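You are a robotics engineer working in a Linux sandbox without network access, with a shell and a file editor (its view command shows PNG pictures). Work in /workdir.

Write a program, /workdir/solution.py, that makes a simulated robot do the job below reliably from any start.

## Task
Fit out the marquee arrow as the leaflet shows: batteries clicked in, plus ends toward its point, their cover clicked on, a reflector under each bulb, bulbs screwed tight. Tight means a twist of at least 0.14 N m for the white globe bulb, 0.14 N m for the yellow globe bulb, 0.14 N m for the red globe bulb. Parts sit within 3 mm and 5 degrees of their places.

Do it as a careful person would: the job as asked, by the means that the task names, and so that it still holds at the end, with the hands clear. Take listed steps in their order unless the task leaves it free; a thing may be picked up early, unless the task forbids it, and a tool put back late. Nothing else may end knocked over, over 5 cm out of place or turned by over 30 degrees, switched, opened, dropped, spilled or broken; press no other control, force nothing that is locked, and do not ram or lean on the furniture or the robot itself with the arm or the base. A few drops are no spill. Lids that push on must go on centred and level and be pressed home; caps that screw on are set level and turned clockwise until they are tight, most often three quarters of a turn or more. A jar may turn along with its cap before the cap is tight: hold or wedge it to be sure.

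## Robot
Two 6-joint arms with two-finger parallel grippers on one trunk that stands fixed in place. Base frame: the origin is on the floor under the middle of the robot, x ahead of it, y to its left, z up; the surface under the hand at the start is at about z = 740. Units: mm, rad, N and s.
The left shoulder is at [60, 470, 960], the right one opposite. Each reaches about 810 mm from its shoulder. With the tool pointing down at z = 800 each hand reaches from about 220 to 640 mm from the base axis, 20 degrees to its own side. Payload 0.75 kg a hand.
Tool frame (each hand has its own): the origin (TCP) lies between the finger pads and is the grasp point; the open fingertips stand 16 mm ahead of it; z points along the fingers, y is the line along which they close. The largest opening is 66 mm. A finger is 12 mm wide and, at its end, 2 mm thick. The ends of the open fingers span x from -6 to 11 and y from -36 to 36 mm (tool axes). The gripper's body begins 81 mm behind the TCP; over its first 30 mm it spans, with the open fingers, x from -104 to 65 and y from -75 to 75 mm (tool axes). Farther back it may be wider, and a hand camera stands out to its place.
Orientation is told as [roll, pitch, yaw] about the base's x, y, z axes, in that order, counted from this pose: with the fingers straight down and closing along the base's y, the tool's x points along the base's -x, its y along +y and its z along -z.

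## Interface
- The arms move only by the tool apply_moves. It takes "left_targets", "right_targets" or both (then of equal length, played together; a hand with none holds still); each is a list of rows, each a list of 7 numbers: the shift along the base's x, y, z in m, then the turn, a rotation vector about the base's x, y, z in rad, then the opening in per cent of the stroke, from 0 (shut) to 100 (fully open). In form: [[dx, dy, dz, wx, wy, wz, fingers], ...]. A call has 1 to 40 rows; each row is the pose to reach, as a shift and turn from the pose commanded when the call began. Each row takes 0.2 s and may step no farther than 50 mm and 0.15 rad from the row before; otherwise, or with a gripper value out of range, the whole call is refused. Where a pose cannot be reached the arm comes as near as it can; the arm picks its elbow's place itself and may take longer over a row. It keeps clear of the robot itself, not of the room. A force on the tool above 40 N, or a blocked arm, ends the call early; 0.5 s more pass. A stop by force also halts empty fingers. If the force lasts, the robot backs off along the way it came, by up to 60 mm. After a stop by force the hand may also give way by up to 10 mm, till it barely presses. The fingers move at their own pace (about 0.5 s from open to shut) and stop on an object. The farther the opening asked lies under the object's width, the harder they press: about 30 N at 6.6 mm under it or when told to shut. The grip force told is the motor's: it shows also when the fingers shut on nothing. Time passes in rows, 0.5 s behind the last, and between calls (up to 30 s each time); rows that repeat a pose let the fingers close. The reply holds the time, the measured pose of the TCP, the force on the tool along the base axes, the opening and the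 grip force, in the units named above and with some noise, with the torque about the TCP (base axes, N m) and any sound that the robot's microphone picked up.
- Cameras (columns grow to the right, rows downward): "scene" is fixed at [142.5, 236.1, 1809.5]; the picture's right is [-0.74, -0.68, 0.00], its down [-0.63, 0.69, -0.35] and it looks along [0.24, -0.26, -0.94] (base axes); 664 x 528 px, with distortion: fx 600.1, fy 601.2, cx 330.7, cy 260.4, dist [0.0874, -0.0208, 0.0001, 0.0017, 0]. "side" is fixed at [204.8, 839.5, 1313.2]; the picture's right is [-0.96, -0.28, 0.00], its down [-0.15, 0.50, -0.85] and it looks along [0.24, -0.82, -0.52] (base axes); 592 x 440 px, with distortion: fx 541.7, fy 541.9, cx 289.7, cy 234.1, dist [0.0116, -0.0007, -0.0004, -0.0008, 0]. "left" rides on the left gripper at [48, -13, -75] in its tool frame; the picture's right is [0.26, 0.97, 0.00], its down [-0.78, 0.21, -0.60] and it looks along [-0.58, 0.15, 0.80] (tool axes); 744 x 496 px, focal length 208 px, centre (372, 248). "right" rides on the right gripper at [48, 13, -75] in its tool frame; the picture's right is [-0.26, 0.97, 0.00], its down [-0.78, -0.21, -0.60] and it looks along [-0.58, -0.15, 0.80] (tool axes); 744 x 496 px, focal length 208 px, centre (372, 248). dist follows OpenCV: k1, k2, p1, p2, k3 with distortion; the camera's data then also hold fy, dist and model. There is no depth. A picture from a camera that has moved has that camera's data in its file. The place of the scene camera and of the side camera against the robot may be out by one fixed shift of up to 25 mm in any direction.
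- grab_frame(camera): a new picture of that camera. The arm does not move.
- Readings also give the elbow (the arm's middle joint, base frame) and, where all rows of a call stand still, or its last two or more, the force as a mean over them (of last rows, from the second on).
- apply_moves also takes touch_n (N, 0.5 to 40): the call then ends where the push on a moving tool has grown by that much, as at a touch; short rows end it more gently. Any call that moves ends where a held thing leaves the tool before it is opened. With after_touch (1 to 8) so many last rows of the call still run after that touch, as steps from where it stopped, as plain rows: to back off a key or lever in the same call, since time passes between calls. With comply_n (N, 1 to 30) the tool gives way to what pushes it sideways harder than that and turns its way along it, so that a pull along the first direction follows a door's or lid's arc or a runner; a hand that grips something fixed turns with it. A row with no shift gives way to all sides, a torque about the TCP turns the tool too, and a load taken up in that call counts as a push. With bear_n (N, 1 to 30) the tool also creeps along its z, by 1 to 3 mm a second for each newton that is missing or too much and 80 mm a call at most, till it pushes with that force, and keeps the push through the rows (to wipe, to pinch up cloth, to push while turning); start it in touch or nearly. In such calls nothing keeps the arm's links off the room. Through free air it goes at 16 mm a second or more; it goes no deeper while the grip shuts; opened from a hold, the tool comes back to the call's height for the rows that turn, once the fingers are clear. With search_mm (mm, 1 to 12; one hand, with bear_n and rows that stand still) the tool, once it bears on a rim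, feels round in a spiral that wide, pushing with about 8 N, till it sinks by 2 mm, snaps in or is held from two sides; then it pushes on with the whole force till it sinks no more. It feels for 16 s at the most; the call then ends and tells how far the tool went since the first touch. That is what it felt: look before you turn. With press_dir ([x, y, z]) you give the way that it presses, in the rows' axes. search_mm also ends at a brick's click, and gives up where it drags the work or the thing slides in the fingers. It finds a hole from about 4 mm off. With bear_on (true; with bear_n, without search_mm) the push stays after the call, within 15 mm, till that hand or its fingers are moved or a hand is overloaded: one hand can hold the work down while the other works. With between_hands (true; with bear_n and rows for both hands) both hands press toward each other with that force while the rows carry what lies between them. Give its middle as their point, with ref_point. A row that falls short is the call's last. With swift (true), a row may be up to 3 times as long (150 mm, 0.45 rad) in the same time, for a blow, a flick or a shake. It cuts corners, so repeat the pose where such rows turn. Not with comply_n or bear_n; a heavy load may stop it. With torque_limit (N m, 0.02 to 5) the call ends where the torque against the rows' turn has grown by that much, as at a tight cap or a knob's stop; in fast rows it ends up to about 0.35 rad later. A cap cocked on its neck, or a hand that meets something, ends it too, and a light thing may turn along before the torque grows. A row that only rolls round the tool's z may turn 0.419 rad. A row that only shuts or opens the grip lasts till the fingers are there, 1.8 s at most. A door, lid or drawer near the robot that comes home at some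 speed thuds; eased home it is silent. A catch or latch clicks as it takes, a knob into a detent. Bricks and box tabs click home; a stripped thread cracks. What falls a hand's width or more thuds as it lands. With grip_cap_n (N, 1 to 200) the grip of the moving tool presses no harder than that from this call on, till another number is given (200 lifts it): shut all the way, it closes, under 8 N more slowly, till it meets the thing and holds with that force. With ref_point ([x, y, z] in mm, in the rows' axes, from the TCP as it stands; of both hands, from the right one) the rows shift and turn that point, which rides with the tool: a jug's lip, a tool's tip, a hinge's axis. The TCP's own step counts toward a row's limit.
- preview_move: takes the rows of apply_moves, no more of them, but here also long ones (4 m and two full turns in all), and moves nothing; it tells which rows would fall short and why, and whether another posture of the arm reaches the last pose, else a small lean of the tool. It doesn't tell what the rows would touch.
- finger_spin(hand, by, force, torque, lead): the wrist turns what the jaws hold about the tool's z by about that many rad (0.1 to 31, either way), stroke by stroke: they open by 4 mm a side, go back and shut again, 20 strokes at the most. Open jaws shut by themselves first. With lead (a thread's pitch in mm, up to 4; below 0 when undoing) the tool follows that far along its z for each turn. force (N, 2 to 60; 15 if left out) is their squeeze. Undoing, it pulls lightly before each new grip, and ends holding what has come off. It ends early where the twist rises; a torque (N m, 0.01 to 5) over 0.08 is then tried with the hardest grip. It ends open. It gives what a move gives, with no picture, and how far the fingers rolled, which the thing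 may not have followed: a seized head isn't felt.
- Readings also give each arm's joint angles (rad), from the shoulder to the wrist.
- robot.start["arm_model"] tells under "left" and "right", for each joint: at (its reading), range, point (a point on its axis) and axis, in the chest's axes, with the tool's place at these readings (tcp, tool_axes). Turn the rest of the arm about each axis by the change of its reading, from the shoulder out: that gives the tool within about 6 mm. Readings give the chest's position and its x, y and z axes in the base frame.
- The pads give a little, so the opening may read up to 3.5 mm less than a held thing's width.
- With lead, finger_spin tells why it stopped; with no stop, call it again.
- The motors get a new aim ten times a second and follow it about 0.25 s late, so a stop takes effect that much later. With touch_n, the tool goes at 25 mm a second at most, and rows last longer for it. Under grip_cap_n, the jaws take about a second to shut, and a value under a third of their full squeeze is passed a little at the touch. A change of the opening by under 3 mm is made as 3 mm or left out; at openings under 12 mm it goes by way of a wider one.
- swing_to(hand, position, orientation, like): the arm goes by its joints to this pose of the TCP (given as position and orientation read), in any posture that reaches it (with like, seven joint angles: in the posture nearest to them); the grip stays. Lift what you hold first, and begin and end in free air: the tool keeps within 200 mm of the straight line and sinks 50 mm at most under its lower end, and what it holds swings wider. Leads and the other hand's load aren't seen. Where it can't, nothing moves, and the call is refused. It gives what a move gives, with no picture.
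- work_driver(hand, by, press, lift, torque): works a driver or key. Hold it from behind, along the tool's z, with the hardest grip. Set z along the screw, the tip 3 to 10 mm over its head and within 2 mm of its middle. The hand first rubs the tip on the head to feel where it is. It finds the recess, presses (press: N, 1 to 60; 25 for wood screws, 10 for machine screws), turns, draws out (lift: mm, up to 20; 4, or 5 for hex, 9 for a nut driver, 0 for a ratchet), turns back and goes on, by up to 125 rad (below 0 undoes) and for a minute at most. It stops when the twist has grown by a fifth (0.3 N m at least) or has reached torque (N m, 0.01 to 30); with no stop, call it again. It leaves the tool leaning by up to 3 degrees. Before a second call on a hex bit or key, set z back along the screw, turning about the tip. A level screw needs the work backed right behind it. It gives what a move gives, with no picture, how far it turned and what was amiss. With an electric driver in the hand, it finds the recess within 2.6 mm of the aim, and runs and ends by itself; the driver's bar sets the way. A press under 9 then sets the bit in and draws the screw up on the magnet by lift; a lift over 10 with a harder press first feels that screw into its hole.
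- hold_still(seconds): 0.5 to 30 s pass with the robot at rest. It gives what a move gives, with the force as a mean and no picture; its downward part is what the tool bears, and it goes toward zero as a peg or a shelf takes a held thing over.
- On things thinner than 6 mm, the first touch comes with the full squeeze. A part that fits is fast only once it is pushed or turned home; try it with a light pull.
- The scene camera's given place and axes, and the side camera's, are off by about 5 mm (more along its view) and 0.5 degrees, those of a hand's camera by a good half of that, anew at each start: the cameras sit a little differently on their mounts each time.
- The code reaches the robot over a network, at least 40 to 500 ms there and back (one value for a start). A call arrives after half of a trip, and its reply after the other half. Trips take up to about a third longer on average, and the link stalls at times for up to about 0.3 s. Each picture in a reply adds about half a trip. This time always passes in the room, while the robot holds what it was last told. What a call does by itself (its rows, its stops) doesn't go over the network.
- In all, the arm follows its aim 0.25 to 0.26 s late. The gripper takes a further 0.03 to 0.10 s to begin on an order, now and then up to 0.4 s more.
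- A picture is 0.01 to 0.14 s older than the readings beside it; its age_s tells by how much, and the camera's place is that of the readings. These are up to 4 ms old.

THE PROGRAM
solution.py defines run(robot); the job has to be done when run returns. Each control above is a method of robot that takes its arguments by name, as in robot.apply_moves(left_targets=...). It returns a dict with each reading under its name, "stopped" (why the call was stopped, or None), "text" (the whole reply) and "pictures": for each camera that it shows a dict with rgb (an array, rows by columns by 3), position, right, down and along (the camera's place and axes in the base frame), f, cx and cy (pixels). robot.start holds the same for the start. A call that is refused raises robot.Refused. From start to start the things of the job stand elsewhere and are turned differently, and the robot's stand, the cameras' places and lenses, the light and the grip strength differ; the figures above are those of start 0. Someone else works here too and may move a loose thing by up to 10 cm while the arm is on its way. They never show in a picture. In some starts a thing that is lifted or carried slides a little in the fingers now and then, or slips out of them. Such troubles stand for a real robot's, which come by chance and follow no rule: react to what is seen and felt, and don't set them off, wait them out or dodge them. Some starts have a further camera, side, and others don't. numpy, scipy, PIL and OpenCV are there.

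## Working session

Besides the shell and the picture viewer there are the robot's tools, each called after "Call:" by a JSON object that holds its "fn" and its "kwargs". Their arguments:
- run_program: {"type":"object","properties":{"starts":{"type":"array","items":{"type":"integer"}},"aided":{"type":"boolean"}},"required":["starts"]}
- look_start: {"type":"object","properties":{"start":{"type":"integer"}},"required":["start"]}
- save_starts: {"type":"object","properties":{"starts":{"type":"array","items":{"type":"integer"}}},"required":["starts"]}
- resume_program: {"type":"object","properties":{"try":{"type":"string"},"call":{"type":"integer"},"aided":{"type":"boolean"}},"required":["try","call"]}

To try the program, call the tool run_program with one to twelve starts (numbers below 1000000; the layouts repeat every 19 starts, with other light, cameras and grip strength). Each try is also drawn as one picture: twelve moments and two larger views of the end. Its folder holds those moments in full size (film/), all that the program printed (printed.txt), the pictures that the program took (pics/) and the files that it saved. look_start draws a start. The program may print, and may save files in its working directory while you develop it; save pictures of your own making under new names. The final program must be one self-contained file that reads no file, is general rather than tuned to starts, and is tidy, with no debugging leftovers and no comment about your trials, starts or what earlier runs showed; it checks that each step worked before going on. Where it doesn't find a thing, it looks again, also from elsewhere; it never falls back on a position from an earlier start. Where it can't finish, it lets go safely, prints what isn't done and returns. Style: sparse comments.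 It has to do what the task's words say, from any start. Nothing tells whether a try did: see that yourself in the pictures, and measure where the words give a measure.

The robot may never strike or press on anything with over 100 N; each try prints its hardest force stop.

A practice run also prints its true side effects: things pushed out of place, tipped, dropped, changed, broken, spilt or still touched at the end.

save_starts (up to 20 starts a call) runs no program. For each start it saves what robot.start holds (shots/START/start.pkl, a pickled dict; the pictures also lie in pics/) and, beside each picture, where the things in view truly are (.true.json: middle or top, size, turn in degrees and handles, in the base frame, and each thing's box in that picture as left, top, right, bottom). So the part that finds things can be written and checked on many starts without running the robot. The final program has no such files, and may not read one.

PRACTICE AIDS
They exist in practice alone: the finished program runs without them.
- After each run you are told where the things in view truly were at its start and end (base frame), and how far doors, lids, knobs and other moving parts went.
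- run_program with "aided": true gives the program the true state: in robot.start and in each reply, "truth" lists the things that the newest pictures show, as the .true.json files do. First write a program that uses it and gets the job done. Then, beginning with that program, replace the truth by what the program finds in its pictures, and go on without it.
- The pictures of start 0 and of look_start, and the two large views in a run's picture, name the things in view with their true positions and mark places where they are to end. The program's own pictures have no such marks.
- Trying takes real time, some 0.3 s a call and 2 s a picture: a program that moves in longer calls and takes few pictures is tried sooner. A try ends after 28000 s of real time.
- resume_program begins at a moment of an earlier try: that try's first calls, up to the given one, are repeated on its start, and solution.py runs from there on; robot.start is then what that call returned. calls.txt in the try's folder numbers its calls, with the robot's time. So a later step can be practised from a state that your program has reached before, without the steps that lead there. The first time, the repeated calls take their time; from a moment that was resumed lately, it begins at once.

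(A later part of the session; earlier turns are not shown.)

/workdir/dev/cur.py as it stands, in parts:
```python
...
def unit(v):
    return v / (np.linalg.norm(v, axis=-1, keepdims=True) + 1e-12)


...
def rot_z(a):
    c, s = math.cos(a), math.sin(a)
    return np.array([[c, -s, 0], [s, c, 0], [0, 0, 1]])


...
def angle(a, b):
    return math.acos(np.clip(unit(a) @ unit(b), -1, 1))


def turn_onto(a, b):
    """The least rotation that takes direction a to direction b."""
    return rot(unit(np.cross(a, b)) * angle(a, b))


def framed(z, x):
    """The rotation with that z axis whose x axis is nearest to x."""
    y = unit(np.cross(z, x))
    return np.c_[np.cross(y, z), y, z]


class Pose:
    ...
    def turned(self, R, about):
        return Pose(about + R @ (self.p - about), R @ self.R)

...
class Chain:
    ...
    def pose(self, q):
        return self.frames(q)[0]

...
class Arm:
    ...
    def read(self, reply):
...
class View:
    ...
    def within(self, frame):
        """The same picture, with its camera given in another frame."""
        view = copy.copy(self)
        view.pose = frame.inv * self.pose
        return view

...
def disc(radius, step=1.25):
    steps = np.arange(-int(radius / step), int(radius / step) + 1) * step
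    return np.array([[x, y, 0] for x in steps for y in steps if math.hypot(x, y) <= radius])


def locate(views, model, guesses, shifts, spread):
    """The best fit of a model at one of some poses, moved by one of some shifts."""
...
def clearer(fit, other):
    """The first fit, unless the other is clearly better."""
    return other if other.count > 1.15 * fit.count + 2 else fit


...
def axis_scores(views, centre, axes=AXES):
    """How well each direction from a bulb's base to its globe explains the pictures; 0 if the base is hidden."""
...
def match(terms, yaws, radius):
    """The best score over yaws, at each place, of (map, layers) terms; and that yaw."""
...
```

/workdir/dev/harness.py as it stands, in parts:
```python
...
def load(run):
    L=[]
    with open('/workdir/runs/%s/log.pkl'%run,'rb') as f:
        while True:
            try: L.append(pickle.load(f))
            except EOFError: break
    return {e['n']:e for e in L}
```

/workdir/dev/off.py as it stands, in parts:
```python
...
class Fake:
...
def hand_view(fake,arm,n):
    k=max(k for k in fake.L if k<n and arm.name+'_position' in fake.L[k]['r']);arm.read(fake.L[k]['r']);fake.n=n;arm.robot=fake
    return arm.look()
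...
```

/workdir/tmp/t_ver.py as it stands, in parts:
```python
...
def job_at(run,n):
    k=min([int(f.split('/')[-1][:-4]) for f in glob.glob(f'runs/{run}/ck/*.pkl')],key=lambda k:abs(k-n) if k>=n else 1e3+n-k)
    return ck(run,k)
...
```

View /workdir/tmp/v.png

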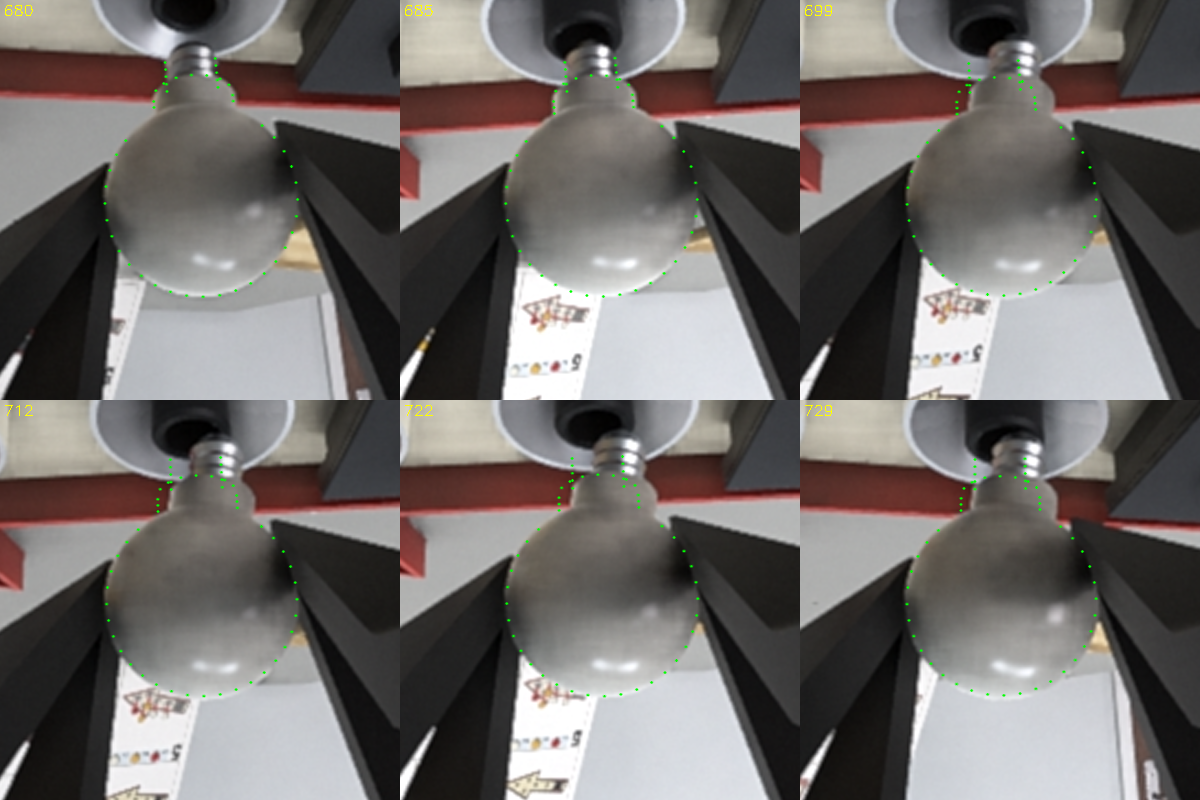

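```bash
cd /workdir && cat > tmp/t_hb.py <<'E'
from t_ver import *
import re,sys,os,pickle
rows=[]
for d in sorted(glob.glob('runs/04[35]_*')):
    run=d[5:]
    tr=open(f'{d}/trace.txt').read().split('\n')
    if len(tr)<50: continue
    L=load(run);F=Fake(L);J=None
    for l in tr:
        m=re.match(r'\[(\d+)\] held \[([^\]]*)\] \[([^\]]*)\] moved',l)
        if not m: continue
        n=int(m.group(1));cam=L[n]['kw'].get('camera')
        if not cam: continue
        J=J or job_at(run,n)
        h=J.hands[cam=='right'];v=hand_view(F,h,n)
        if not 33<h.width<42: continue
        p=np.array(m.group(2).split(),float);z=unit(np.array(m.group(3).split(),float))
        views=[v.within(h.tool)];spread=[2,.5,2,.04,.08,.04]
        fit=Fit(views,bulb_model,Pose(p,turn_onto(UP,z)),spread,(2,2))
        s0=axis_scores(views,fit.pose.p,fit.pose.R.T[2:])[0]
        sc=axis_scores(views,fit.pose.p);k=np.argmax(sc+4*AXES@fit.pose.R[:,2])
        o=Fit(views,bulb_model,Pose(fit.pose.p,turn_onto(UP,AXES[k])),spread,(5,3,2,2))
        s1=axis_scores(views,o.pose.p,o.pose.R.T[2:])[0]
        rows.append((run,n,z,fit.count,fit.score,s0,sc[k],s1,o.count,o.score,angle(o.pose.R[:,2],fit.pose.R[:,2]),o.pose))
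pickle.dump(rows,open('tmp/hb.pkl','wb'))
print(len(rows))
for r in rows:
    if r[10]>0.08 and (r[7]>r[5]+3 or r[8]>1.15*r[3]+2): print(r[0],r[1],r[2].round(2),'old',r[3],round(r[4],2),round(r[5],1),'new',round(r[6],1),round(r[7],1),r[8],round(r[9],2),'ang',round(r[10],2))
E
time ./py tmp/t_hb.py
```

```text
476
043_start100 420 [-0. -0. -1.] old 19 0.47 -9.6 new 2.8 2.0 23 0.61 ang 0.37
043_start100 422 [-0. -0. -1.] old 19 0.47 -7.8 new 3.3 1.0 22 0.58 ang 0.39
043_start100 428 [-0. -0. -1.] old 22 0.55 -11.1 new 3.9 0.9 23 0.56 ang 0.41
043_start100 485 [-0. -0. -1.] old 21 0.51 -5.5 new 2.4 0.6 23 0.5 ang 0.53
043_start100 488 [-0. -0. -1.] old 22 0.54 -9.5 new 2.6 0.0 20 0.44 ang 0.47
043_start100 490 [-0. -0. -1.] old 25 0.61 -10.4 new 1.8 1.6 21 0.46 ang 0.47
043_start100 499 [-0. -0. -1.] old 23 0.56 -11.1 new 0.2 -3.2 25 0.61 ang 0.42
043_start100 588 [ 0.  0. -1.] old 23 0.56 -7.4 new 3.7 4.3 23 0.55 ang 0.62
043_start100 591 [ 0.  0. -1.] old 23 0.57 -6.4 new 2.5 3.4 27 0.68 ang 0.38
043_start100 593 [ 0.  0. -1.] old 21 0.53 -4.5 new 2.8 0.5 22 0.58 ang 0.27
043_start100 602 [ 0.  0. -1.] old 20 0.5 -5.4 new 6.9 3.9 18 0.58 ang 1.71
043_start100 672 [-0.58 -0.02 -0.81] old 28 0.8 2.9 new 8.2 6.1 31 0.79 ang 0.13
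043_start100 763 [ 0. -0. -1.] old 20 0.47 -7.6 new -0.6 -0.4 23 0.59 ang 0.34
043_start100 766 [ 0. -0. -1.] old 19 0.44 -4.6 new 1.9 -0.2 25 0.6 ang 0.48
043_start100 768 [ 0. -0. -1.] old 24 0.56 -6.2 new 0.8 -0.1 22 0.5 ang 0.31
043_start100 777 [ 0. -0. -1.] old 22 0.55 -4.3 new 4.7 3.3 26 0.76 ang 1.56
043_start101 349 [-0. -0. -1.] old 17 0.44 -7.2 new 3.7 3.1 22 0.54 ang 0.64
043_start101 352 [-0. -0. -1.] old 16 0.39 -10.0 new 3.9 2.6 19 0.46 ang 0.42
043_start101 354 [-0. -0. -1.] old 17 0.41 -9.1 new 3.8 3.7 14 0.34 ang 0.42
043_start101 363 [-0. -0. -1.] old 18 0.46 -9.2 new 3.0 1.6 32 0.7 ang 0.48
043_start101 431 [ 0.  0. -1.] old 17 0.4 -4.2 new 3.7 -3.8 29 0.62 ang 0.59
043_start101 436 [ 0.  0. -1.] old 20 0.48 -6.2 new 2.0 -10.7 31 0.65 ang 0.58
043_start101 445 [ 0.  0. -1.] old 22 0.54 -7.8 new 2.2 0.0 23 0.56 ang 0.53
043_start101 511 [ 0.  0. -1.] old 24 0.6 -6.6 new 1.5 1.7 15 0.37 ang 0.61
043_start101 514 [ 0.  0. -1.] old 20 0.49 -9.0 new 2.4 2.9 16 0.39 ang 0.42
043_start101 516 [ 0.  0. -1.] old 18 0.44 -11.4 new 1.8 1.9 25 0.64 ang 0.34
043_start101 525 [ 0.  0. -1.] old 18 0.45 -10.5 new 1.4 1.4 20 0.43 ang 0.51
043_start101 582 [ 0. -0. -1.] old 19 0.45 -7.5 new -0.6 -0.9 25 0.6 ang 0.72
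043_start101 585 [ 0. -0. -1.] old 22 0.52 -5.9 new 2.4 2.3 24 0.56 ang 0.32
043_start101 587 [ 0. -0. -1.] old 22 0.52 -0.8 new 7.3 7.3 18 0.56 ang 1.59
043_start101 596 [ 0. -0. -1.] old 22 0.54 -0.1 new 4.8 4.4 23 0.7 ang 0.38
043_start101 706 [-0.59 -0.07 -0.81] old 30 0.79 4.5 new 8.8 9.1 32 0.86 ang 0.08
043_start101 708 [-0.59 -0.08 -0.8 ] old 30 0.81 1.7 new 7.2 6.2 23 0.56 ang 0.8
043_start102 461 [ 0.   -0.01 -1.  ] old 23 1.0 0.0 new 3.6 3.7 17 0.94 ang 0.34
043_start102 472 [ 0.   -0.01 -1.  ] old 23 1.0 0.0 new 3.7 3.6 17 0.85 ang 0.34
043_start102 546 [ 0.  0. -1.] old 22 0.52 -8.0 new 1.0 1.1 16 0.39 ang 0.62
043_start102 549 [ 0.  0. -1.] old 20 0.48 -6.2 new 4.0 3.7 28 0.76 ang 1.35
043_start102 551 [ 0.  0. -1.] old 23 0.55 -6.0 new 2.9 0.5 25 0.64 ang 0.37
043_start102 560 [ 0.  0. -1.] old 21 0.51 -7.0 new 1.7 2.5 22 0.54 ang 0.21
043_start102 633 [ 0.  0. -1.] old 20 0.47 -8.1 new -0.9 -1.4 22 0.52 ang 0.69
043_start102 636 [ 0.  0. -1.] old 22 0.51 -4.2 new 1.3 -0.2 20 0.48 ang 0.44
043_start102 638 [ 0.  0. -1.] old 18 0.42 -3.8 new 1.0 1.1 24 0.56 ang 0.5
043_start102 647 [ 0.  0. -1.] old 20 0.5 -4.2 new 2.0 2.0 23 0.68 ang 0.42
043_start102 713 [-0.51  0.07 -0.86] old 27 0.77 -0.2 new 4.2 4.2 23 0.61 ang 0.21
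043_start102 718 [-0.51  0.08 -0.86] old 26 0.79 3.0 new 8.3 8.5 20 0.54 ang 0.19
043_start102 720 [-0.5   0.07 -0.86] old 26 0.79 1.3 new 5.2 5.3 20 0.54 ang 0.25
043_start103 403 [-0.48 -0.14 -0.86] old 28 0.82 0.2 new 6.3 3.2 22 0.69 ang 0.63
043_start103 410 [-0.48 -0.14 -0.87] old 28 0.82 2.7 new 6.5 6.1 22 0.63 ang 0.75
043_start103 470 [-0.01  0.   -1.  ] old 23 0.96 0.0 new 4.2 4.2 19 0.59 ang 0.53
043_start103 551 [ 0.    0.01 -1.  ] old 23 1.0 0.0 new 3.4 3.4 16 0.84 ang 0.26
043_start103 554 [ 0.    0.01 -1.  ] old 22 0.96 0.0 new 3.7 3.7 16 1.0 ang 0.26
043_start103 638 [-0.01  0.   -1.  ] old 23 0.96 0.0 new 8.3 8.1 25 0.74 ang 1.58
043_start104 363 [ 0.01 -0.   -1.  ] old 20 0.87 0.0 new 3.7 3.7 14 0.74 ang 0.37
043_start104 506 [ 0.  0. -1.] old 25 0.58 -9.2 new 5.2 3.7 27 0.87 ang 1.07
043_start104 508 [ 0.  0. -1.] old 24 0.56 -7.3 new 1.9 -1.1 20 0.51 ang 0.28
043_start104 517 [ 0.  0. -1.] old 22 0.52 -9.6 new 3.1 3.2 21 0.46 ang 0.57
043_start104 577 [ 0.9   0.38 -0.21] old 16 1.0 0.0 new 8.4 8.7 21 0.68 ang 0.81
043_start104 598 [-0.52  0.11 -0.85] old 28 0.76 -0.1 new 8.1 6.7 20 0.51 ang 0.77
043_start104 601 [-0.5   0.12 -0.86] old 26 0.76 1.9 new 9.3 8.3 25 0.6 ang 0.74
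043_start104 610 [-0.49  0.14 -0.86] old 25 0.76 3.3 new 7.9 6.6 22 0.63 ang 0.45
043_start104 666 [-0. -0. -1.] old 20 0.47 -5.8 new 3.0 -0.1 19 0.61 ang 1.61
043_start104 669 [-0. -0. -1.] old 20 0.49 -4.9 new 4.6 3.0 27 0.77 ang 1.19
043_start104 671 [-0. -0. -1.] old 19 0.47 -7.4 new 4.5 2.0 22 0.67 ang 1.13
043_start104 680 [-0. -0. -1.] old 15 0.37 -8.5 new 4.0 4.0 23 0.68 ang 0.99
043_start105 422 [-0.15 -0.   -0.99] old 15 1.0 0.0 new 3.9 1.6 21 0.72 ang 0.34
043_start105 433 [-0.15 -0.   -0.99] old 15 1.0 0.0 new 3.1 3.0 19 0.83 ang 0.43
043_start105 491 [ 0.  0. -1.] old 20 0.49 -6.2 new 2.3 2.2 21 0.45 ang 0.53
043_start105 494 [ 0.  0. -1.] old 18 0.44 -5.4 new 3.5 1.0 19 0.49 ang 0.28
043_start105 496 [ 0.  0. -1.] old 16 0.39 -6.1 new 3.4 -0.4 20 0.51 ang 0.26
043_start105 502 [ 0.  0. -1.] old 16 0.4 -7.5 new 4.2 3.7 23 0.7 ang 0.66
043_start105 577 [-0.01 -0.   -1.  ] old 23 1.0 0.0 new 5.6 4.8 18 0.58 ang 0.47
043_start105 580 [-0.01 -0.   -1.  ] old 21 0.91 0.0 new 8.9 8.4 22 0.76 ang 1.42
043_start105 582 [-0.01 -0.   -1.  ] old 20 0.87 0.0 new 7.6 8.8 23 0.61 ang 1.61
043_start105 676 [-0.47 -0.02 -0.88] old 21 0.68 1.7 new 5.7 6.1 25 0.6 ang 0.67
043_start105 783 [ 0.  0. -1.] old 16 0.39 -6.6 new -1.0 -1.0 19 0.56 ang 0.37
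043_start105 786 [ 0.  0. -1.] old 16 0.4 -6.2 new 4.1 3.0 19 0.59 ang 0.97
043_start105 788 [ 0.  0. -1.] old 16 0.39 -7.2 new 2.5 2.6 18 0.55 ang 0.54
043_start105 797 [ 0.  0. -1.] old 17 0.42 -6.0 new 0.7 -2.1 19 0.54 ang 0.29
043_start106 408 [ 0.91  0.22 -0.34] old 18 0.95 0.0 new 6.0 3.9 22 0.71 ang 0.57
043_start106 432 [-0.5   0.06 -0.86] old 28 0.85 2.8 new 8.7 6.5 28 0.8 ang 0.64
043_start106 522 [ 0. -0. -1.] old 18 0.44 -5.2 new 0.2 -3.6 25 0.53 ang 0.56
043_start106 525 [ 0. -0. -1.] old 21 0.51 -11.3 new 2.6 1.8 24 0.63 ang 0.38
043_start106 527 [ 0. -0. -1.] old 19 0.46 -8.6 new 1.8 1.8 16 0.39 ang 0.42
043_start106 536 [ 0. -0. -1.] old 23 0.57 -2.8 new 1.3 1.3 24 0.57 ang 0.24
043_start106 614 [ 0.01  0.   -1.  ] old 23 1.0 0.0 new 3.7 3.7 15 0.79 ang 0.28
043_start106 691 [-0.53  0.13 -0.84] old 29 0.85 1.9 new 6.9 5.9 21 0.55 ang 0.16
043_start106 693 [-0.54  0.13 -0.83] old 29 0.85 0.3 new 6.8 7.1 24 0.56 ang 0.94
043_start106 695 [-0.54  0.14 -0.83] old 27 0.79 0.6 new 11.0 10.1 23 0.56 ang 0.91
043_start106 764 [ 0. -0. -1.] old 19 0.45 -8.0 new -0.7 -0.5 20 0.45 ang 0.62
043_start106 767 [ 0. -0. -1.] old 20 0.5 -6.6 new 2.1 -0.1 24 0.59 ang 0.28
043_start106 769 [ 0. -0. -1.] old 16 0.4 -4.8 new 3.1 3.5 25 0.62 ang 0.39
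043_start106 787 [ 0. -0. -1.] old 16 0.4 -7.7 new 1.3 0.8 18 0.55 ang 0.29
043_start107 531 [-0.  0. -1.] old 23 0.55 -5.6 new 3.8 4.6 18 0.43 ang 0.65
043_start107 534 [-0.  0. -1.] old 21 0.5 -8.4 new 3.0 1.8 21 0.48 ang 0.43
043_start107 536 [-0.  0. -1.] old 22 0.52 -7.3 new 3.6 0.5 23 0.52 ang 0.43
043_start107 545 [-0.  0. -1.] old 26 0.63 -8.1 new 2.7 2.5 18 0.41 ang 0.54
043_start107 611 [-0. -0. -1.] old 24 0.57 -4.4 new 3.0 -11.7 30 0.65 ang 0.6
043_start107 614 [-0. -0. -1.] old 21 0.53 -7.8 new 2.0 0.3 23 0.59 ang 0.35
043_start107 616 [-0. -0. -1.] old 24 0.6 -5.6 new 4.8 4.1 22 0.61 ang 1.45
043_start107 696 [-0.  0. -1.] old 20 0.5 -9.3 new 3.4 -2.0 20 0.49 ang 0.74
043_start107 699 [-0.  0. -1.] old 26 0.63 -6.6 new 1.7 -2.3 21 0.53 ang 0.3
043_start107 701 [-0.  0. -1.] old 24 0.59 -5.1 new 2.7 -0.5 24 0.57 ang 0.32
043_start107 710 [-0.  0. -1.] old 20 0.5 -7.6 new 1.4 -8.5 33 0.72 ang 0.61
043_start107 774 [-0.01  0.   -1.  ] old 21 0.91 0.0 new 8.4 8.3 22 0.69 ang 1.46
043_start107 776 [-0.01  0.   -1.  ] old 22 0.96 0.0 new 8.7 9.4 29 0.85 ang 1.5
043_start107 867 [-0.7  -0.31 -0.64] old 27 0.68 4.5 new 10.1 10.0 28 0.72 ang 0.08
043_start109 516 [-0.48  0.42 -0.77] old 26 0.81 -0.9 new 2.8 2.8 21 0.55 ang 0.2
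043_start109 536 [-0.6  -0.07 -0.8 ] old 28 0.76 2.3 new 6.0 6.3 26 0.7 ang 0.61
043_start109 624 [-0.01  0.   -1.  ] old 23 0.92 0.0 new 3.4 3.7 16 0.53 ang 0.42
043_start109 711 [-0.01 -0.   -1.  ] old 23 1.0 0.0 new 3.7 3.6 16 0.8 ang 0.33
043_start109 774 [-0.01  0.   -1.  ] old 24 0.96 0.0 new 6.4 5.4 23 0.66 ang 1.55
043_start109 783 [-0.01  0.   -1.  ] old 24 1.0 0.0 new 3.6 3.6 17 0.85 ang 0.28
043_start109 840 [ 0.  0. -1.] old 16 0.39 -8.4 new 0.7 -0.9 20 0.43 ang 0.62
043_start109 843 [ 0.  0. -1.] old 17 0.41 -6.1 new 4.4 4.2 21 0.64 ang 0.74
043_start109 845 [ 0.  0. -1.] old 17 0.41 -5.8 new 5.0 4.7 20 0.49 ang 0.59
043_start109 853 [ 0.  0. -1.] old 16 0.4 -8.3 new 1.1 -0.3 24 0.89 ang 0.8
043_start98 322 [-0. -0. -1.] old 17 0.41 -9.5 new 3.6 3.6 22 0.47 ang 0.61
043_start98 325 [-0. -0. -1.] old 18 0.44 -6.6 new 3.2 2.9 20 0.59 ang 0.4
043_start98 327 [-0. -0. -1.] old 21 0.51 -5.5 new 5.9 1.9 21 0.57 ang 0.37
043_start98 336 [-0. -0. -1.] old 20 0.48 -8.7 new 3.8 3.3 25 0.56 ang 0.52
043_start98 397 [-0.  0. -1.] old 17 0.4 -2.5 new 2.3 -4.1 29 0.6 ang 0.6
043_start98 400 [-0.  0. -1.] old 19 0.45 -6.8 new 4.0 2.4 24 0.62 ang 0.42
043_start98 402 [-0.  0. -1.] old 21 0.5 -6.9 new 3.6 1.2 21 0.54 ang 0.42
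043_start98 411 [-0.  0. -1.] old 20 0.48 -9.5 new 2.1 1.6 21 0.5 ang 0.49
043_start98 485 [-0.01 -0.   -1.  ] old 22 0.92 0.0 new 3.7 3.7 15 0.79 ang 0.44
043_start98 550 [ 0.01  0.   -1.  ] old 23 1.0 0.0 new 4.9 5.0 21 0.68 ang 0.43
043_start98 553 [ 0.01  0.   -1.  ] old 18 0.78 0.0 new 4.3 3.1 20 0.62 ang 0.52
043_start98 637 [-0.72 -0.68 -0.16] old 20 0.51 2.4 new 12.1 11.6 28 0.68 ang 0.12
043_start98 656 [-0.61  0.11 -0.78] old 30 0.79 6.9 new 10.4 10.2 25 0.62 ang 0.11
043_start98 658 [-0.6   0.11 -0.8 ] old 28 0.74 5.4 new 9.1 9.0 25 0.62 ang 0.12
043_start99 342 [-0.49 -0.25 -0.83] old 30 0.88 5.7 new 9.0 9.8 24 0.63 ang 0.13
043_start99 459 [-0.  0. -1.] old 19 0.47 -5.2 new 7.1 1.2 28 0.64 ang 0.58
043_start99 462 [-0.  0. -1.] old 20 0.5 -7.7 new 2.9 -3.0 19 0.53 ang 0.34
043_start99 464 [-0.  0. -1.] old 20 0.5 -8.2 new 2.8 1.8 24 0.6 ang 0.4
043_start99 473 [-0.  0. -1.] old 23 0.56 -7.1 new 2.6 3.0 19 0.43 ang 0.54
043_start99 541 [ 0. -0. -1.] old 21 0.51 -6.8 new 1.2 1.3 26 0.58 ang 0.64
043_start99 544 [ 0. -0. -1.] old 22 0.54 -4.6 new 2.2 4.0 22 0.67 ang 0.36
043_start99 546 [ 0. -0. -1.] old 18 0.44 -9.1 new 6.9 6.2 22 0.65 ang 1.62
043_start99 554 [ 0. -0. -1.] old 17 0.41 -4.4 new 7.0 6.9 22 0.69 ang 1.62
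043_start99 630 [-0.51  0.19 -0.84] old 30 0.81 2.4 new 5.7 5.7 22 0.63 ang 0.63
043_start99 642 [-0.5   0.2  -0.84] old 26 0.74 4.4 new 8.9 9.1 25 0.71 ang 0.45
045_start110 379 [-0.52  0.1  -0.85] old 27 0.77 2.2 new 6.7 5.6 24 0.63 ang 0.57
045_start110 381 [-0.53  0.11 -0.84] old 26 0.74 1.4 new 6.9 5.5 28 0.72 ang 0.7
045_start110 464 [ 0.  0. -1.] old 15 0.38 -4.9 new 1.6 -3.2 27 0.64 ang 0.69
045_start110 467 [ 0.  0. -1.] old 19 0.46 -8.6 new 3.0 1.7 19 0.47 ang 0.44
045_start110 469 [ 0.  0. -1.] old 23 0.56 -8.8 new 2.9 1.6 19 0.49 ang 0.36
045_start110 478 [ 0.  0. -1.] old 19 0.47 -5.1 new 1.2 -0.1 25 0.6 ang 0.33
045_start110 541 [-0.  0. -1.] old 21 0.51 -9.9 new 0.6 -1.5 20 0.48 ang 0.71
045_start110 544 [-0.  0. -1.] old 23 0.56 -7.8 new 2.0 -1.4 22 0.58 ang 0.31
045_start110 546 [-0.  0. -1.] old 23 0.56 -6.0 new 1.3 2.2 23 0.59 ang 0.3
045_start110 553 [-0.  0. -1.] old 16 0.4 -8.2 new 2.2 1.9 17 0.4 ang 0.53
045_start110 618 [ 0. -0. -1.] old 18 0.45 -7.5 new -0.8 -1.5 19 0.47 ang 0.36
045_start110 621 [ 0. -0. -1.] old 18 0.42 -4.6 new 3.2 3.0 18 0.6 ang 0.77
045_start110 623 [ 0. -0. -1.] old 20 0.48 -4.1 new 7.6 7.9 19 0.56 ang 1.51
045_start110 632 [ 0. -0. -1.] old 19 0.47 -1.0 new 6.8 7.2 25 0.81 ang 1.58
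045_start110 712 [-0.42  0.16 -0.89] old 19 0.61 -0.5 new 8.5 8.1 25 0.6 ang 0.85
045_start110 714 [-0.44  0.16 -0.88] old 26 0.79 0.1 new 9.3 5.4 24 0.65 ang 1.25
045_start111 371 [-0.53  0.3  -0.79] old 20 0.62 2.7 new 9.3 2.8 26 0.72 ang 0.08
045_start111 465 [-0.01  0.   -1.  ] old 24 1.0 0.0 new 3.7 3.6 17 0.85 ang 0.33
045_start111 612 [-0. -0. -1.] old 19 0.46 -9.4 new 0.0 -0.6 24 0.96 ang 0.91
045_start111 615 [-0. -0. -1.] old 19 0.44 -9.1 new 2.3 2.3 25 0.76 ang 0.49
045_start111 617 [-0. -0. -1.] old 17 0.41 -11.5 new 2.7 2.9 20 0.59 ang 0.44
045_start111 623 [-0. -0. -1.] old 19 0.45 -3.8 new 1.4 2.0 23 0.56 ang 0.27
045_start111 687 [ 0. -0. -1.] old 17 0.41 -8.4 new 2.1 2.4 16 0.46 ang 0.68
045_start111 690 [ 0. -0. -1.] old 16 0.38 -7.8 new 3.0 2.2 18 0.56 ang 0.7
045_start111 692 [ 0. -0. -1.] old 20 0.48 -8.1 new 1.1 1.2 22 0.5 ang 0.61
045_start111 701 [ 0. -0. -1.] old 19 0.45 -7.8 new 1.2 -2.8 20 0.48 ang 0.5
045_start112 379 [-0.01  0.   -1.  ] old 24 1.0 0.0 new 8.7 6.0 26 0.76 ang 1.7
045_start112 459 [-0.   -0.01 -1.  ] old 20 0.87 0.0 new 3.7 3.8 17 0.57 ang 0.38
045_start112 462 [-0.   -0.01 -1.  ] old 22 0.96 0.0 new 4.8 3.9 23 0.82 ang 0.7
045_start112 538 [-0.  0. -1.] old 21 0.51 -7.3 new 1.9 1.6 23 0.64 ang 0.51
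045_start112 540 [-0.  0. -1.] old 22 0.52 -4.8 new 2.7 2.4 22 0.67 ang 0.64
045_start112 547 [-0.  0. -1.] old 23 0.56 -4.9 new 4.3 4.4 25 0.69 ang 1.4
045_start112 632 [-0.59 -0.03 -0.81] old 30 0.81 4.0 new 8.9 8.6 26 0.68 ang 0.11
045_start112 634 [-0.57 -0.03 -0.82] old 29 0.78 2.9 new 9.2 7.6 29 0.74 ang 0.12
045_start112 717 [-0. -0. -1.] old 18 0.44 -8.7 new 0.0 -0.9 23 0.56 ang 0.66
045_start112 720 [-0. -0. -1.] old 17 0.4 -6.4 new 3.8 3.3 17 0.55 ang 1.12
045_start112 722 [-0. -0. -1.] old 17 0.41 -7.7 new 1.2 -1.0 21 0.55 ang 0.58
045_start112 736 [-0. -0. -1.] old 19 0.46 -6.6 new 2.0 1.2 23 0.7 ang 0.55
045_start113 394 [-0. -0. -1.] old 20 0.5 -4.0 new 4.1 4.1 18 0.42 ang 0.63
045_start113 397 [-0. -0. -1.] old 19 0.46 -0.8 new 3.2 2.4 17 0.42 ang 0.14
045_start113 399 [-0. -0. -1.] old 21 0.51 -0.3 new 3.9 3.7 22 0.63 ang 0.26
045_start113 408 [-0. -0. -1.] old 24 0.59 -8.6 new 1.9 1.3 19 0.47 ang 0.37
045_start113 471 [-0.  0. -1.] old 21 0.49 -6.8 new 4.8 -3.3 27 0.55 ang 0.59
045_start113 474 [-0.  0. -1.] old 25 0.58 -7.5 new -0.8 -0.5 22 0.56 ang 0.36
045_start113 476 [-0.  0. -1.] old 23 0.52 -5.9 new 1.0 -0.3 25 0.62 ang 0.25
045_start113 485 [-0.  0. -1.] old 26 0.6 -11.2 new 1.7 1.4 27 0.57 ang 0.46
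045_start113 546 [-0. -0. -1.] old 21 0.5 -7.3 new 2.8 2.6 18 0.42 ang 0.62
045_start113 549 [-0. -0. -1.] old 23 0.56 -2.1 new 5.9 3.7 26 0.79 ang 1.58
045_start113 551 [-0. -0. -1.] old 24 0.59 -2.9 new 4.6 3.8 21 0.58 ang 0.29
045_start113 560 [-0. -0. -1.] old 18 0.45 -4.5 new 4.1 4.2 19 0.51 ang 1.34
045_start113 627 [-0.53 -0.17 -0.83] old 21 0.58 4.4 new 7.4 5.4 29 0.76 ang 0.12
045_start113 632 [-0.53 -0.18 -0.83] old 29 0.85 3.8 new 9.2 9.0 27 0.73 ang 0.22
045_start113 722 [ 0. -0. -1.] old 16 0.4 -5.8 new 3.0 0.8 20 0.74 ang 1.66
045_start113 725 [ 0. -0. -1.] old 19 0.46 -7.4 new 1.5 1.3 18 0.62 ang 0.83
045_start113 727 [ 0. -0. -1.] old 13 0.33 -9.1 new 0.9 0.6 16 0.55 ang 0.71
045_start113 741 [ 0. -0. -1.] old 16 0.4 -6.2 new 2.3 -2.0 16 0.43 ang 0.54
045_start114 323 [ 0. -0. -1.] old 18 0.45 -6.7 new 2.9 2.9 20 0.47 ang 0.76
045_start114 326 [ 0. -0. -1.] old 16 0.39 -4.7 new 3.6 2.5 18 0.55 ang 0.38
045_start114 328 [ 0. -0. -1.] old 17 0.42 -6.7 new 4.2 3.6 22 0.65 ang 0.28
045_start114 337 [ 0. -0. -1.] old 16 0.4 -7.1 new 1.6 1.4 19 0.42 ang 0.51
045_start114 411 [-0. -0. -1.] old 21 0.5 -6.6 new 4.8 -4.4 27 0.56 ang 0.59
045_start114 414 [-0. -0. -1.] old 23 0.56 -7.7 new 0.4 0.7 25 0.66 ang 0.4
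045_start114 416 [-0. -0. -1.] old 19 0.45 -7.7 new 0.2 0.2 25 0.64 ang 0.43
045_start114 423 [-0. -0. -1.] old 17 0.41 -8.8 new 2.0 1.5 22 0.5 ang 0.48
045_start114 494 [-0.  0. -1.] old 24 0.57 -7.3 new 0.5 -3.7 25 0.58 ang 0.61
045_start114 497 [-0.  0. -1.] old 21 0.5 -6.8 new 6.2 4.8 24 0.69 ang 1.35
045_start114 499 [-0.  0. -1.] old 22 0.52 -5.4 new 2.4 1.6 19 0.51 ang 0.56
045_start114 508 [-0.  0. -1.] old 16 0.39 -4.8 new 2.4 3.5 21 0.58 ang 0.22
045_start114 577 [ 0.  0. -1.] old 18 0.44 -7.3 new 0.3 -2.1 23 0.53 ang 0.73
045_start114 580 [ 0.  0. -1.] old 18 0.44 -4.7 new 4.4 4.4 21 0.64 ang 1.12
045_start114 582 [ 0.  0. -1.] old 17 0.42 -5.8 new 3.9 3.6 21 0.51 ang 0.62
045_start114 590 [ 0.  0. -1.] old 17 0.44 -2.4 new 1.4 1.4 20 0.62 ang 0.41
045_start114 699 [-0.62 -0.11 -0.77] old 18 0.46 3.3 new 12.5 12.7 31 0.78 ang 0.25
045_start114 712 [-0.64 -0.13 -0.76] old 18 0.46 2.5 new 12.5 12.8 31 0.78 ang 0.24
045_start114 722 [-0.64 -0.14 -0.76] old 16 0.41 2.9 new 12.5 12.0 29 0.72 ang 0.26
045_start114 727 [-0.64 -0.15 -0.76] old 17 0.44 2.9 new 13.3 12.2 35 0.9 ang 0.15
045_start114 729 [-0.63 -0.16 -0.76] old 16 0.43 2.2 new 13.0 12.1 20 0.49 ang 0.34
045_start114 744 [-0.65 -0.14 -0.75] old 14 0.36 1.2 new 15.5 13.6 31 0.79 ang 0.39
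045_start114 795 [-0.49 -0.05 -0.87] old 27 0.75 1.3 new 7.2 7.7 21 0.5 ang 0.48
045_start114 803 [-0.52 -0.05 -0.85] old 22 0.58 2.5 new 9.4 7.9 27 0.68 ang 0.27
045_start115 373 [-0.43 -0.39 -0.81] old 29 0.83 1.6 new 5.4 5.5 23 0.57 ang 0.89
045_start115 444 [ 0. -0. -1.] old 20 0.5 -5.1 new 1.3 -6.4 35 0.74 ang 0.57
045_start115 447 [ 0. -0. -1.] old 19 0.46 -7.1 new 2.6 0.8 24 0.62 ang 0.38
045_start115 449 [ 0. -0. -1.] old 19 0.47 -6.9 new 3.6 0.0 22 0.56 ang 0.35
045_start115 458 [ 0. -0. -1.] old 19 0.45 -3.2 new 4.6 2.4 22 0.69 ang 1.55
045_start115 522 [-0. -0. -1.] old 19 0.46 -6.6 new 0.1 -0.5 18 0.43 ang 0.68
045_start115 525 [-0. -0. -1.] old 20 0.49 -6.0 new 2.8 -0.9 23 0.56 ang 0.42
045_start115 527 [-0. -0. -1.] old 19 0.46 -7.3 new 2.8 1.9 21 0.51 ang 0.39
045_start115 536 [-0. -0. -1.] old 19 0.47 -9.1 new 2.8 3.0 24 0.53 ang 0.52
045_start115 592 [-0. -0. -1.] old 18 0.43 -7.9 new -0.1 -0.5 27 0.6 ang 0.66
045_start115 595 [-0. -0. -1.] old 21 0.5 -7.6 new 3.5 3.5 22 0.76 ang 0.78
045_start115 597 [-0. -0. -1.] old 20 0.49 -6.5 new 6.7 6.6 19 0.54 ang 1.57
045_start115 604 [-0. -0. -1.] old 21 0.51 -1.1 new 7.0 6.8 24 0.83 ang 1.58
045_start115 663 [ 0. -0. -1.] old 15 0.38 -8.6 new 1.6 1.1 17 0.41 ang 0.59
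045_start115 666 [ 0. -0. -1.] old 18 0.43 -1.2 new 2.8 2.9 20 0.62 ang 0.68
045_start115 668 [ 0. -0. -1.] old 17 0.41 -4.6 new 3.7 3.6 21 0.58 ang 0.41
045_start115 676 [ 0. -0. -1.] old 15 0.38 -5.7 new 1.8 1.7 21 0.78 ang 0.81
045_start116 408 [ 0. -0. -1.] old 19 0.46 -8.7 new 1.9 1.4 18 0.44 ang 0.41
045_start116 410 [ 0. -0. -1.] old 17 0.41 -8.8 new 1.8 2.5 21 0.53 ang 0.45
045_start116 418 [ 0. -0. -1.] old 20 0.49 -7.9 new 3.5 1.5 22 0.67 ang 0.52
045_start116 482 [ 0. -0. -1.] old 22 0.54 -3.9 new 3.1 2.6 16 0.38 ang 0.67
045_start116 485 [ 0. -0. -1.] old 21 0.51 -7.1 new 3.0 2.5 26 0.65 ang 0.52
045_start116 487 [ 0. -0. -1.] old 21 0.51 -6.5 new 2.7 3.6 23 0.57 ang 0.51
045_start116 559 [-0.  0. -1.] old 22 0.52 -7.0 new 0.5 -0.5 20 0.48 ang 0.66
045_start116 562 [-0.  0. -1.] old 22 0.52 -7.5 new 0.7 -1.6 30 0.68 ang 0.58
045_start116 564 [-0.  0. -1.] old 24 0.57 -7.1 new 0.2 0.1 20 0.51 ang 0.39
045_start116 571 [-0.  0. -1.] old 20 0.48 -9.2 new 1.7 2.1 23 0.62 ang 0.53
045_start116 652 [ 0.01 -0.   -1.  ] old 22 0.96 0.0 new 3.7 3.7 16 0.8 ang 0.36
045_start116 729 [ 0.  0. -1.] old 16 0.39 -5.3 new 4.8 3.5 20 0.65 ang 0.89
045_start116 732 [ 0.  0. -1.] old 19 0.46 -4.7 new 3.0 2.9 23 0.85 ang 0.85
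045_start116 734 [ 0.  0. -1.] old 18 0.44 -2.2 new 6.0 6.2 20 0.61 ang 1.45
045_start116 741 [ 0.  0. -1.] old 13 0.32 -7.9 new 1.0 -0.4 25 0.89 ang 0.87
045_start118 381 [-0.55  0.16 -0.82] old 24 0.71 3.6 new 9.3 6.6 26 0.76 ang 0.08
045_start118 446 [-0.01  0.   -1.  ] old 22 0.92 0.0 new 4.3 4.1 21 0.68 ang 0.45
045_start118 521 [-0. -0. -1.] old 22 0.52 -10.5 new 2.5 0.2 23 0.56 ang 0.65
045_start118 524 [-0. -0. -1.] old 19 0.45 -5.6 new 3.8 3.8 22 0.61 ang 0.44
045_start118 526 [-0. -0. -1.] old 20 0.49 -4.7 new 3.3 2.3 24 0.71 ang 0.41
045_start118 534 [-0. -0. -1.] old 24 0.59 -4.3 new 5.6 4.2 26 0.74 ang 1.42
045_start118 719 [-0.01 -0.   -1.  ] old 23 1.0 0.0 new 3.7 3.7 16 0.84 ang 0.27
045_start119 415 [-0. -0. -1.] old 20 0.48 -6.3 new 3.7 3.6 17 0.4 ang 0.68
045_start119 418 [-0. -0. -1.] old 18 0.44 -7.0 new 2.6 0.5 16 0.43 ang 0.33
045_start119 420 [-0. -0. -1.] old 18 0.45 -7.3 new 2.9 2.9 17 0.47 ang 0.33
045_start119 428 [-0. -0. -1.] old 19 0.46 -7.0 new 4.0 4.4 20 0.43 ang 0.5
045_start119 490 [-0. -0. -1.] old 20 0.45 -5.6 new 2.4 2.9 30 0.64 ang 0.55
045_start119 493 [-0. -0. -1.] old 21 0.48 -9.9 new 1.3 -0.6 17 0.39 ang 0.42
045_start119 495 [-0. -0. -1.] old 23 0.52 -10.2 new 1.7 -1.8 22 0.49 ang 0.41
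045_start119 500 [-0. -0. -1.] old 24 0.56 -10.6 new 0.8 0.7 20 0.44 ang 0.51
045_start119 558 [ 0.   -0.01 -1.  ] old 25 1.0 0.0 new 3.2 3.3 19 0.86 ang 0.34
045_start119 638 [-0.58 -0.04 -0.81] old 30 0.83 2.6 new 8.2 8.7 29 0.71 ang 0.14
045_start119 645 [-0.6  -0.04 -0.8 ] old 33 0.87 2.9 new 8.2 8.7 25 0.66 ang 0.09
045_start119 748 [-0.01  0.   -1.  ] old 23 0.92 0.0 new 3.6 3.6 16 0.8 ang 0.26
045_start120 380 [ 0. -0. -1.] old 17 0.42 -5.2 new 7.9 7.2 23 0.64 ang 1.54
045_start120 383 [ 0. -0. -1.] old 19 0.47 -7.5 new 2.6 2.2 18 0.45 ang 0.37
045_start120 385 [ 0. -0. -1.] old 17 0.42 -7.9 new 3.0 2.7 19 0.47 ang 0.4
045_start120 393 [ 0. -0. -1.] old 18 0.45 -8.1 new 4.0 2.9 26 0.55 ang 0.55
045_start120 450 [ 0.  0. -1.] old 16 0.4 -3.6 new 5.2 0.7 18 0.62 ang 1.59
045_start120 453 [ 0.  0. -1.] old 21 0.51 -7.3 new 4.8 0.6 21 0.78 ang 1.67
045_start120 455 [ 0.  0. -1.] old 19 0.46 -7.6 new 1.5 1.1 26 0.65 ang 0.39
045_start120 462 [ 0.  0. -1.] old 20 0.5 -1.3 new 3.8 3.8 21 0.48 ang 0.52
045_start120 520 [-0.01  0.   -1.  ] old 25 1.0 0.0 new 3.3 3.3 19 0.83 ang 0.37
045_start120 534 [-0.01  0.   -1.  ] old 23 1.0 0.0 new 3.7 3.6 17 0.81 ang 0.37
045_start120 598 [ 0.  0. -1.] old 22 0.51 -7.0 new -1.1 -1.9 23 0.57 ang 0.51
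045_start120 601 [ 0.  0. -1.] old 20 0.47 -4.5 new 2.4 2.4 21 0.53 ang 0.47
045_start120 603 [ 0.  0. -1.] old 22 0.51 -6.6 new 2.6 2.8 22 0.59 ang 0.38
045_start120 610 [ 0.  0. -1.] old 17 0.42 -3.2 new 2.8 2.3 18 0.56 ang 0.32
045_start120 721 [-0.52  0.09 -0.85] old 25 0.71 3.0 new 7.4 6.7 23 0.7 ang 0.43
045_start121 588 [-0.01  0.   -1.  ] old 23 1.0 0.0 new 3.1 3.0 19 0.86 ang 0.33
045_start121 660 [ 0. -0. -1.] old 19 0.46 -7.9 new 0.0 -0.2 22 0.96 ang 1.0
045_start121 663 [ 0. -0. -1.] old 19 0.47 -7.2 new 1.0 0.3 19 0.51 ang 0.35
045_start121 665 [ 0. -0. -1.] old 18 0.44 -7.9 new 1.0 0.1 18 0.49 ang 0.34
045_start121 743 [-0.48  0.09 -0.87] old 20 0.62 0.1 new 12.1 12.2 24 0.56 ang 0.72
045_start121 745 [-0.48  0.1  -0.87] old 26 0.79 3.1 new 8.7 8.8 22 0.5 ang 0.75
045_start121 752 [-0.53  0.11 -0.84] old 24 0.69 2.3 new 5.8 6.3 23 0.68 ang 0.11
real	0m45.285s
user	0m44.124s
sys	0m1.183s
```

```bash
cd /workdir && cat > tmp/t_hb.py <<'E'
from t_ver import *
import re,sys,os,pickle
T=[rot(t*rot_z(w)[:,0]) for t,c in ((0.12,6),(0.25,12),(0.38,12)) for w in ROUND[::36//c]]
for d in sorted(glob.glob('runs/04[135]_*')):
    run=d[5:]
    tr=open(f'{d}/trace.txt').read().split('\n')
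    if len(tr)<50: continue
    L=load(run);F=Fake(L);J=None
    for l in tr:
        m=re.match(r'\[(\d+)\] held \[([^\]]*)\] \[([^\]]*)\] moved \[[^\]]*\] (\S+) (\d+)',l)
        if not m or float(m.group(4))>0.66: continue
        n=int(m.group(1));cam=L[n]['kw'].get('camera')
        if not cam: continue
        J=J or job_at('045_start110',100)
        h=J.hands[cam=='right'];v=hand_view(F,h,n)
        if not 33<h.width<42: continue
        J=job_at(run,n) if run[:3]!='041' else None
        if not J: continue
        h=J.hands[cam=='right'];v=hand_view(F,h,n)
        p=np.array(m.group(2).split(),float);z=unit(np.array(m.group(3).split(),float))
        views=[v.within(h.tool)];spread=[2,.5,2,.04,.08,.04]
        fit=Fit(views,bulb_model,Pose(p,framed(z,vec(1,.1,0))),spread,(2,2))
        out=[]
        for TT in (TILTS[:18],T):
            o=locate(views,bulb_model,[fit.pose*Pose([0,0,0],t) for t in TT],disc(0),spread)
            out+=['|',o.count,round(o.score,2),round(angle(o.pose.R[:,2],z),2),round(axis_scores(views,o.pose.p,o.pose.R.T[2:])[0],1),'*'*(clearer(fit,o) is o)]
        print(run[9:],n,z.round(2),fit.count,round(fit.score,2),round(axis_scores(views,fit.pose.p,fit.pose.R.T[2:])[0],1),*out)
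E
time ./py tmp/t_hb.py | head -50
```

```text
101 688 [-0.93 -0.31 -0.21] 27 0.66 12.9 | 26 0.65 0.18 13.3  | 27 0.66 0.17 13.7 
102 387 [-0.63  0.09 -0.77] 21 0.58 4.2 | 28 0.72 0.09 7.0 * | 28 0.76 0.06 6.1 *
104 610 [-0.49  0.14 -0.86] 26 0.81 3.1 | 26 0.67 0.13 2.4  | 23 0.57 0.25 3.1 
105 653 [-0.46 -0.28  0.84] 25 0.56 0.0 | 23 0.61 0.4 -1.2  | 32 0.67 0.22 -7.4 *
107 864 [-0.73 -0.32 -0.6 ] 23 0.57 11.7 | 33 0.87 0.19 10.6 * | 31 0.82 0.16 9.5 *
107 867 [-0.7  -0.31 -0.64] 26 0.68 5.5 | 27 0.73 0.16 9.4  | 28 0.68 0.28 5.2 
107 890 [-0.66 -0.3  -0.69] 28 0.74 9.5 | 33 0.82 0.14 5.6  | 31 0.78 0.12 6.1 
98 637 [-0.72 -0.68 -0.16] 20 0.51 2.3 | 25 0.61 0.36 4.4  | 30 0.73 0.23 10.7 *
110 714 [-0.44  0.16 -0.88] 23 0.7 0.0 | 23 0.57 0.41 -1.7  | 26 0.67 0.27 3.0 
111 371 [-0.53  0.3  -0.79] 20 0.62 2.7 | 25 0.68 0.13 2.0  | 32 0.82 0.24 0.8 *
113 625 [-0.54 -0.17 -0.83] 26 0.72 4.8 | 30 0.81 0.12 10.4  | 29 0.76 0.23 4.1 
113 627 [-0.53 -0.17 -0.83] 23 0.64 4.5 | 28 0.74 0.12 4.5  | 25 0.66 0.08 2.0 
114 699 [-0.62 -0.11 -0.77] 18 0.46 3.2 | 28 0.68 0.38 10.6 * | 28 0.68 0.38 10.6 *
114 712 [-0.64 -0.13 -0.76] 16 0.41 2.5 | 27 0.71 0.17 10.7 * | 25 0.66 0.15 11.5 *
114 722 [-0.64 -0.14 -0.76] 17 0.44 2.8 | 27 0.66 0.34 11.4 * | 27 0.66 0.34 11.4 *
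114 727 [-0.64 -0.15 -0.76] 19 0.49 3.0 | 35 0.92 0.14 12.4 * | 33 0.82 0.18 12.1 *
114 729 [-0.63 -0.16 -0.76] 17 0.44 2.2 | 30 0.79 0.15 10.0 * | 27 0.66 0.22 8.2 *
114 744 [-0.65 -0.14 -0.75] 14 0.36 1.1 | 31 0.76 0.37 12.4 * | 31 0.76 0.37 12.4 *
114 803 [-0.52 -0.05 -0.85] 21 0.57 1.9 | 22 0.58 0.15 5.9  | 29 0.72 0.29 7.8 *
118 381 [-0.55  0.16 -0.82] 25 0.71 3.6 | 27 0.73 0.14 7.2  | 27 0.73 0.13 7.0 
118 610 [-0.51  0.2  -0.84] 23 0.64 2.8 | 18 0.5 0.13 2.7  | 21 0.64 0.09 3.0 
118 612 [-0.51  0.19 -0.84] 19 0.54 1.7 | 20 0.48 0.37 4.2  | 19 0.53 0.1 5.2 
121 752 [-0.53  0.11 -0.84] 22 0.67 2.8 | 23 0.56 0.37 0.1  | 24 0.62 0.2 0.8 
real	0m10.582s
user	0m7.423s
sys	0m1.223s
```

```bash
cd /workdir && cat > tmp/t_hb.py <<'E'
from t_ver import *
import re,sys,os,pickle
N=0
for d in sorted(glob.glob('runs/04[35]_*')):
    run=d[5:]
    tr=open(f'{d}/trace.txt').read().split('\n')
    if len(tr)<50: continue
    L=load(run);F=Fake(L);J=job_at(run,300)
    for l in tr:
        m=re.match(r'\[(\d+)\] held \[([^\]]*)\] \[([^\]]*)\] moved \[[^\]]*\] (\S+) (\d+)',l)
        if not m: continue
        n=int(m.group(1));cam=L[n]['kw'].get('camera')
        if not cam: continue
        h=J.hands[cam=='right'];v=hand_view(F,h,n)
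        if not 33<h.width<42: continue
        p=np.array(m.group(2).split(),float);z=unit(np.array(m.group(3).split(),float))
        views=[v.within(h.tool)];spread=[2,.5,2,.04,.08,.04];N+=1
        pose=Pose(p,framed(z,vec(1,.1,0)))
        fit=Fit(views,bulb_model,pose,spread,(5,3,2,2))
        a=unit(h.mount.p-p)
        old=clearer(fit,locate(views,bulb_model,[pose],disc(8)[:,[0,2,1]],spread))
        o=clearer(fit,locate(views,bulb_model,[pose.turned(rot(t*a),p) for t in (0,.12,-.12,.25,-.25,.4,-.4)],disc(8)[:,[0,2,1]],spread))
        A=lambda f:round(axis_scores(views,f.pose.p,f.pose.R.T[2:])[0],1)
        if angle(o.pose.R[:,2],old.pose.R[:,2])>0.02:
            print(run[9:],n,z.round(2),fit.count,old.count,round(old.score,2),A(old),'|',o.count,round(o.score,2),A(o),round(angle(o.pose.R[:,2],z),2),(o.pose.p-p).round(1))
print(N)
E
time ./py tmp/t_hb.py | head -50
```

```text
102 387 [-0.63  0.09 -0.77] 21 21 0.58 4.2 | 27 0.73 5.9 0.06 [-0.3 -0.1  0.3]
98 637 [-0.72 -0.68 -0.16] 21 21 0.53 2.4 | 28 0.7 10.1 0.11 [-0.2 -0.2  0.2]
114 699 [-0.62 -0.11 -0.77] 18 18 0.46 3.3 | 28 0.72 5.6 0.2 [ 1.1 -0.1 -0.9]
114 712 [-0.64 -0.13 -0.76] 16 16 0.41 2.4 | 28 0.72 12.0 0.14 [ 0.6  0.4 -1.8]
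114 722 [-0.64 -0.14 -0.76] 16 16 0.41 4.0 | 28 0.72 10.9 0.16 [ 0.5  0.3 -0.6]
114 727 [-0.64 -0.15 -0.76] 19 19 0.49 2.9 | 31 0.82 13.6 0.13 [ 0.3  0.3 -0.5]
114 729 [-0.63 -0.16 -0.76] 17 17 0.44 2.1 | 24 0.63 10.3 0.12 [ 0.8  0.4 -1.9]
476
real	0m40.875s
user	0m40.537s
sys	0m0.424s
```

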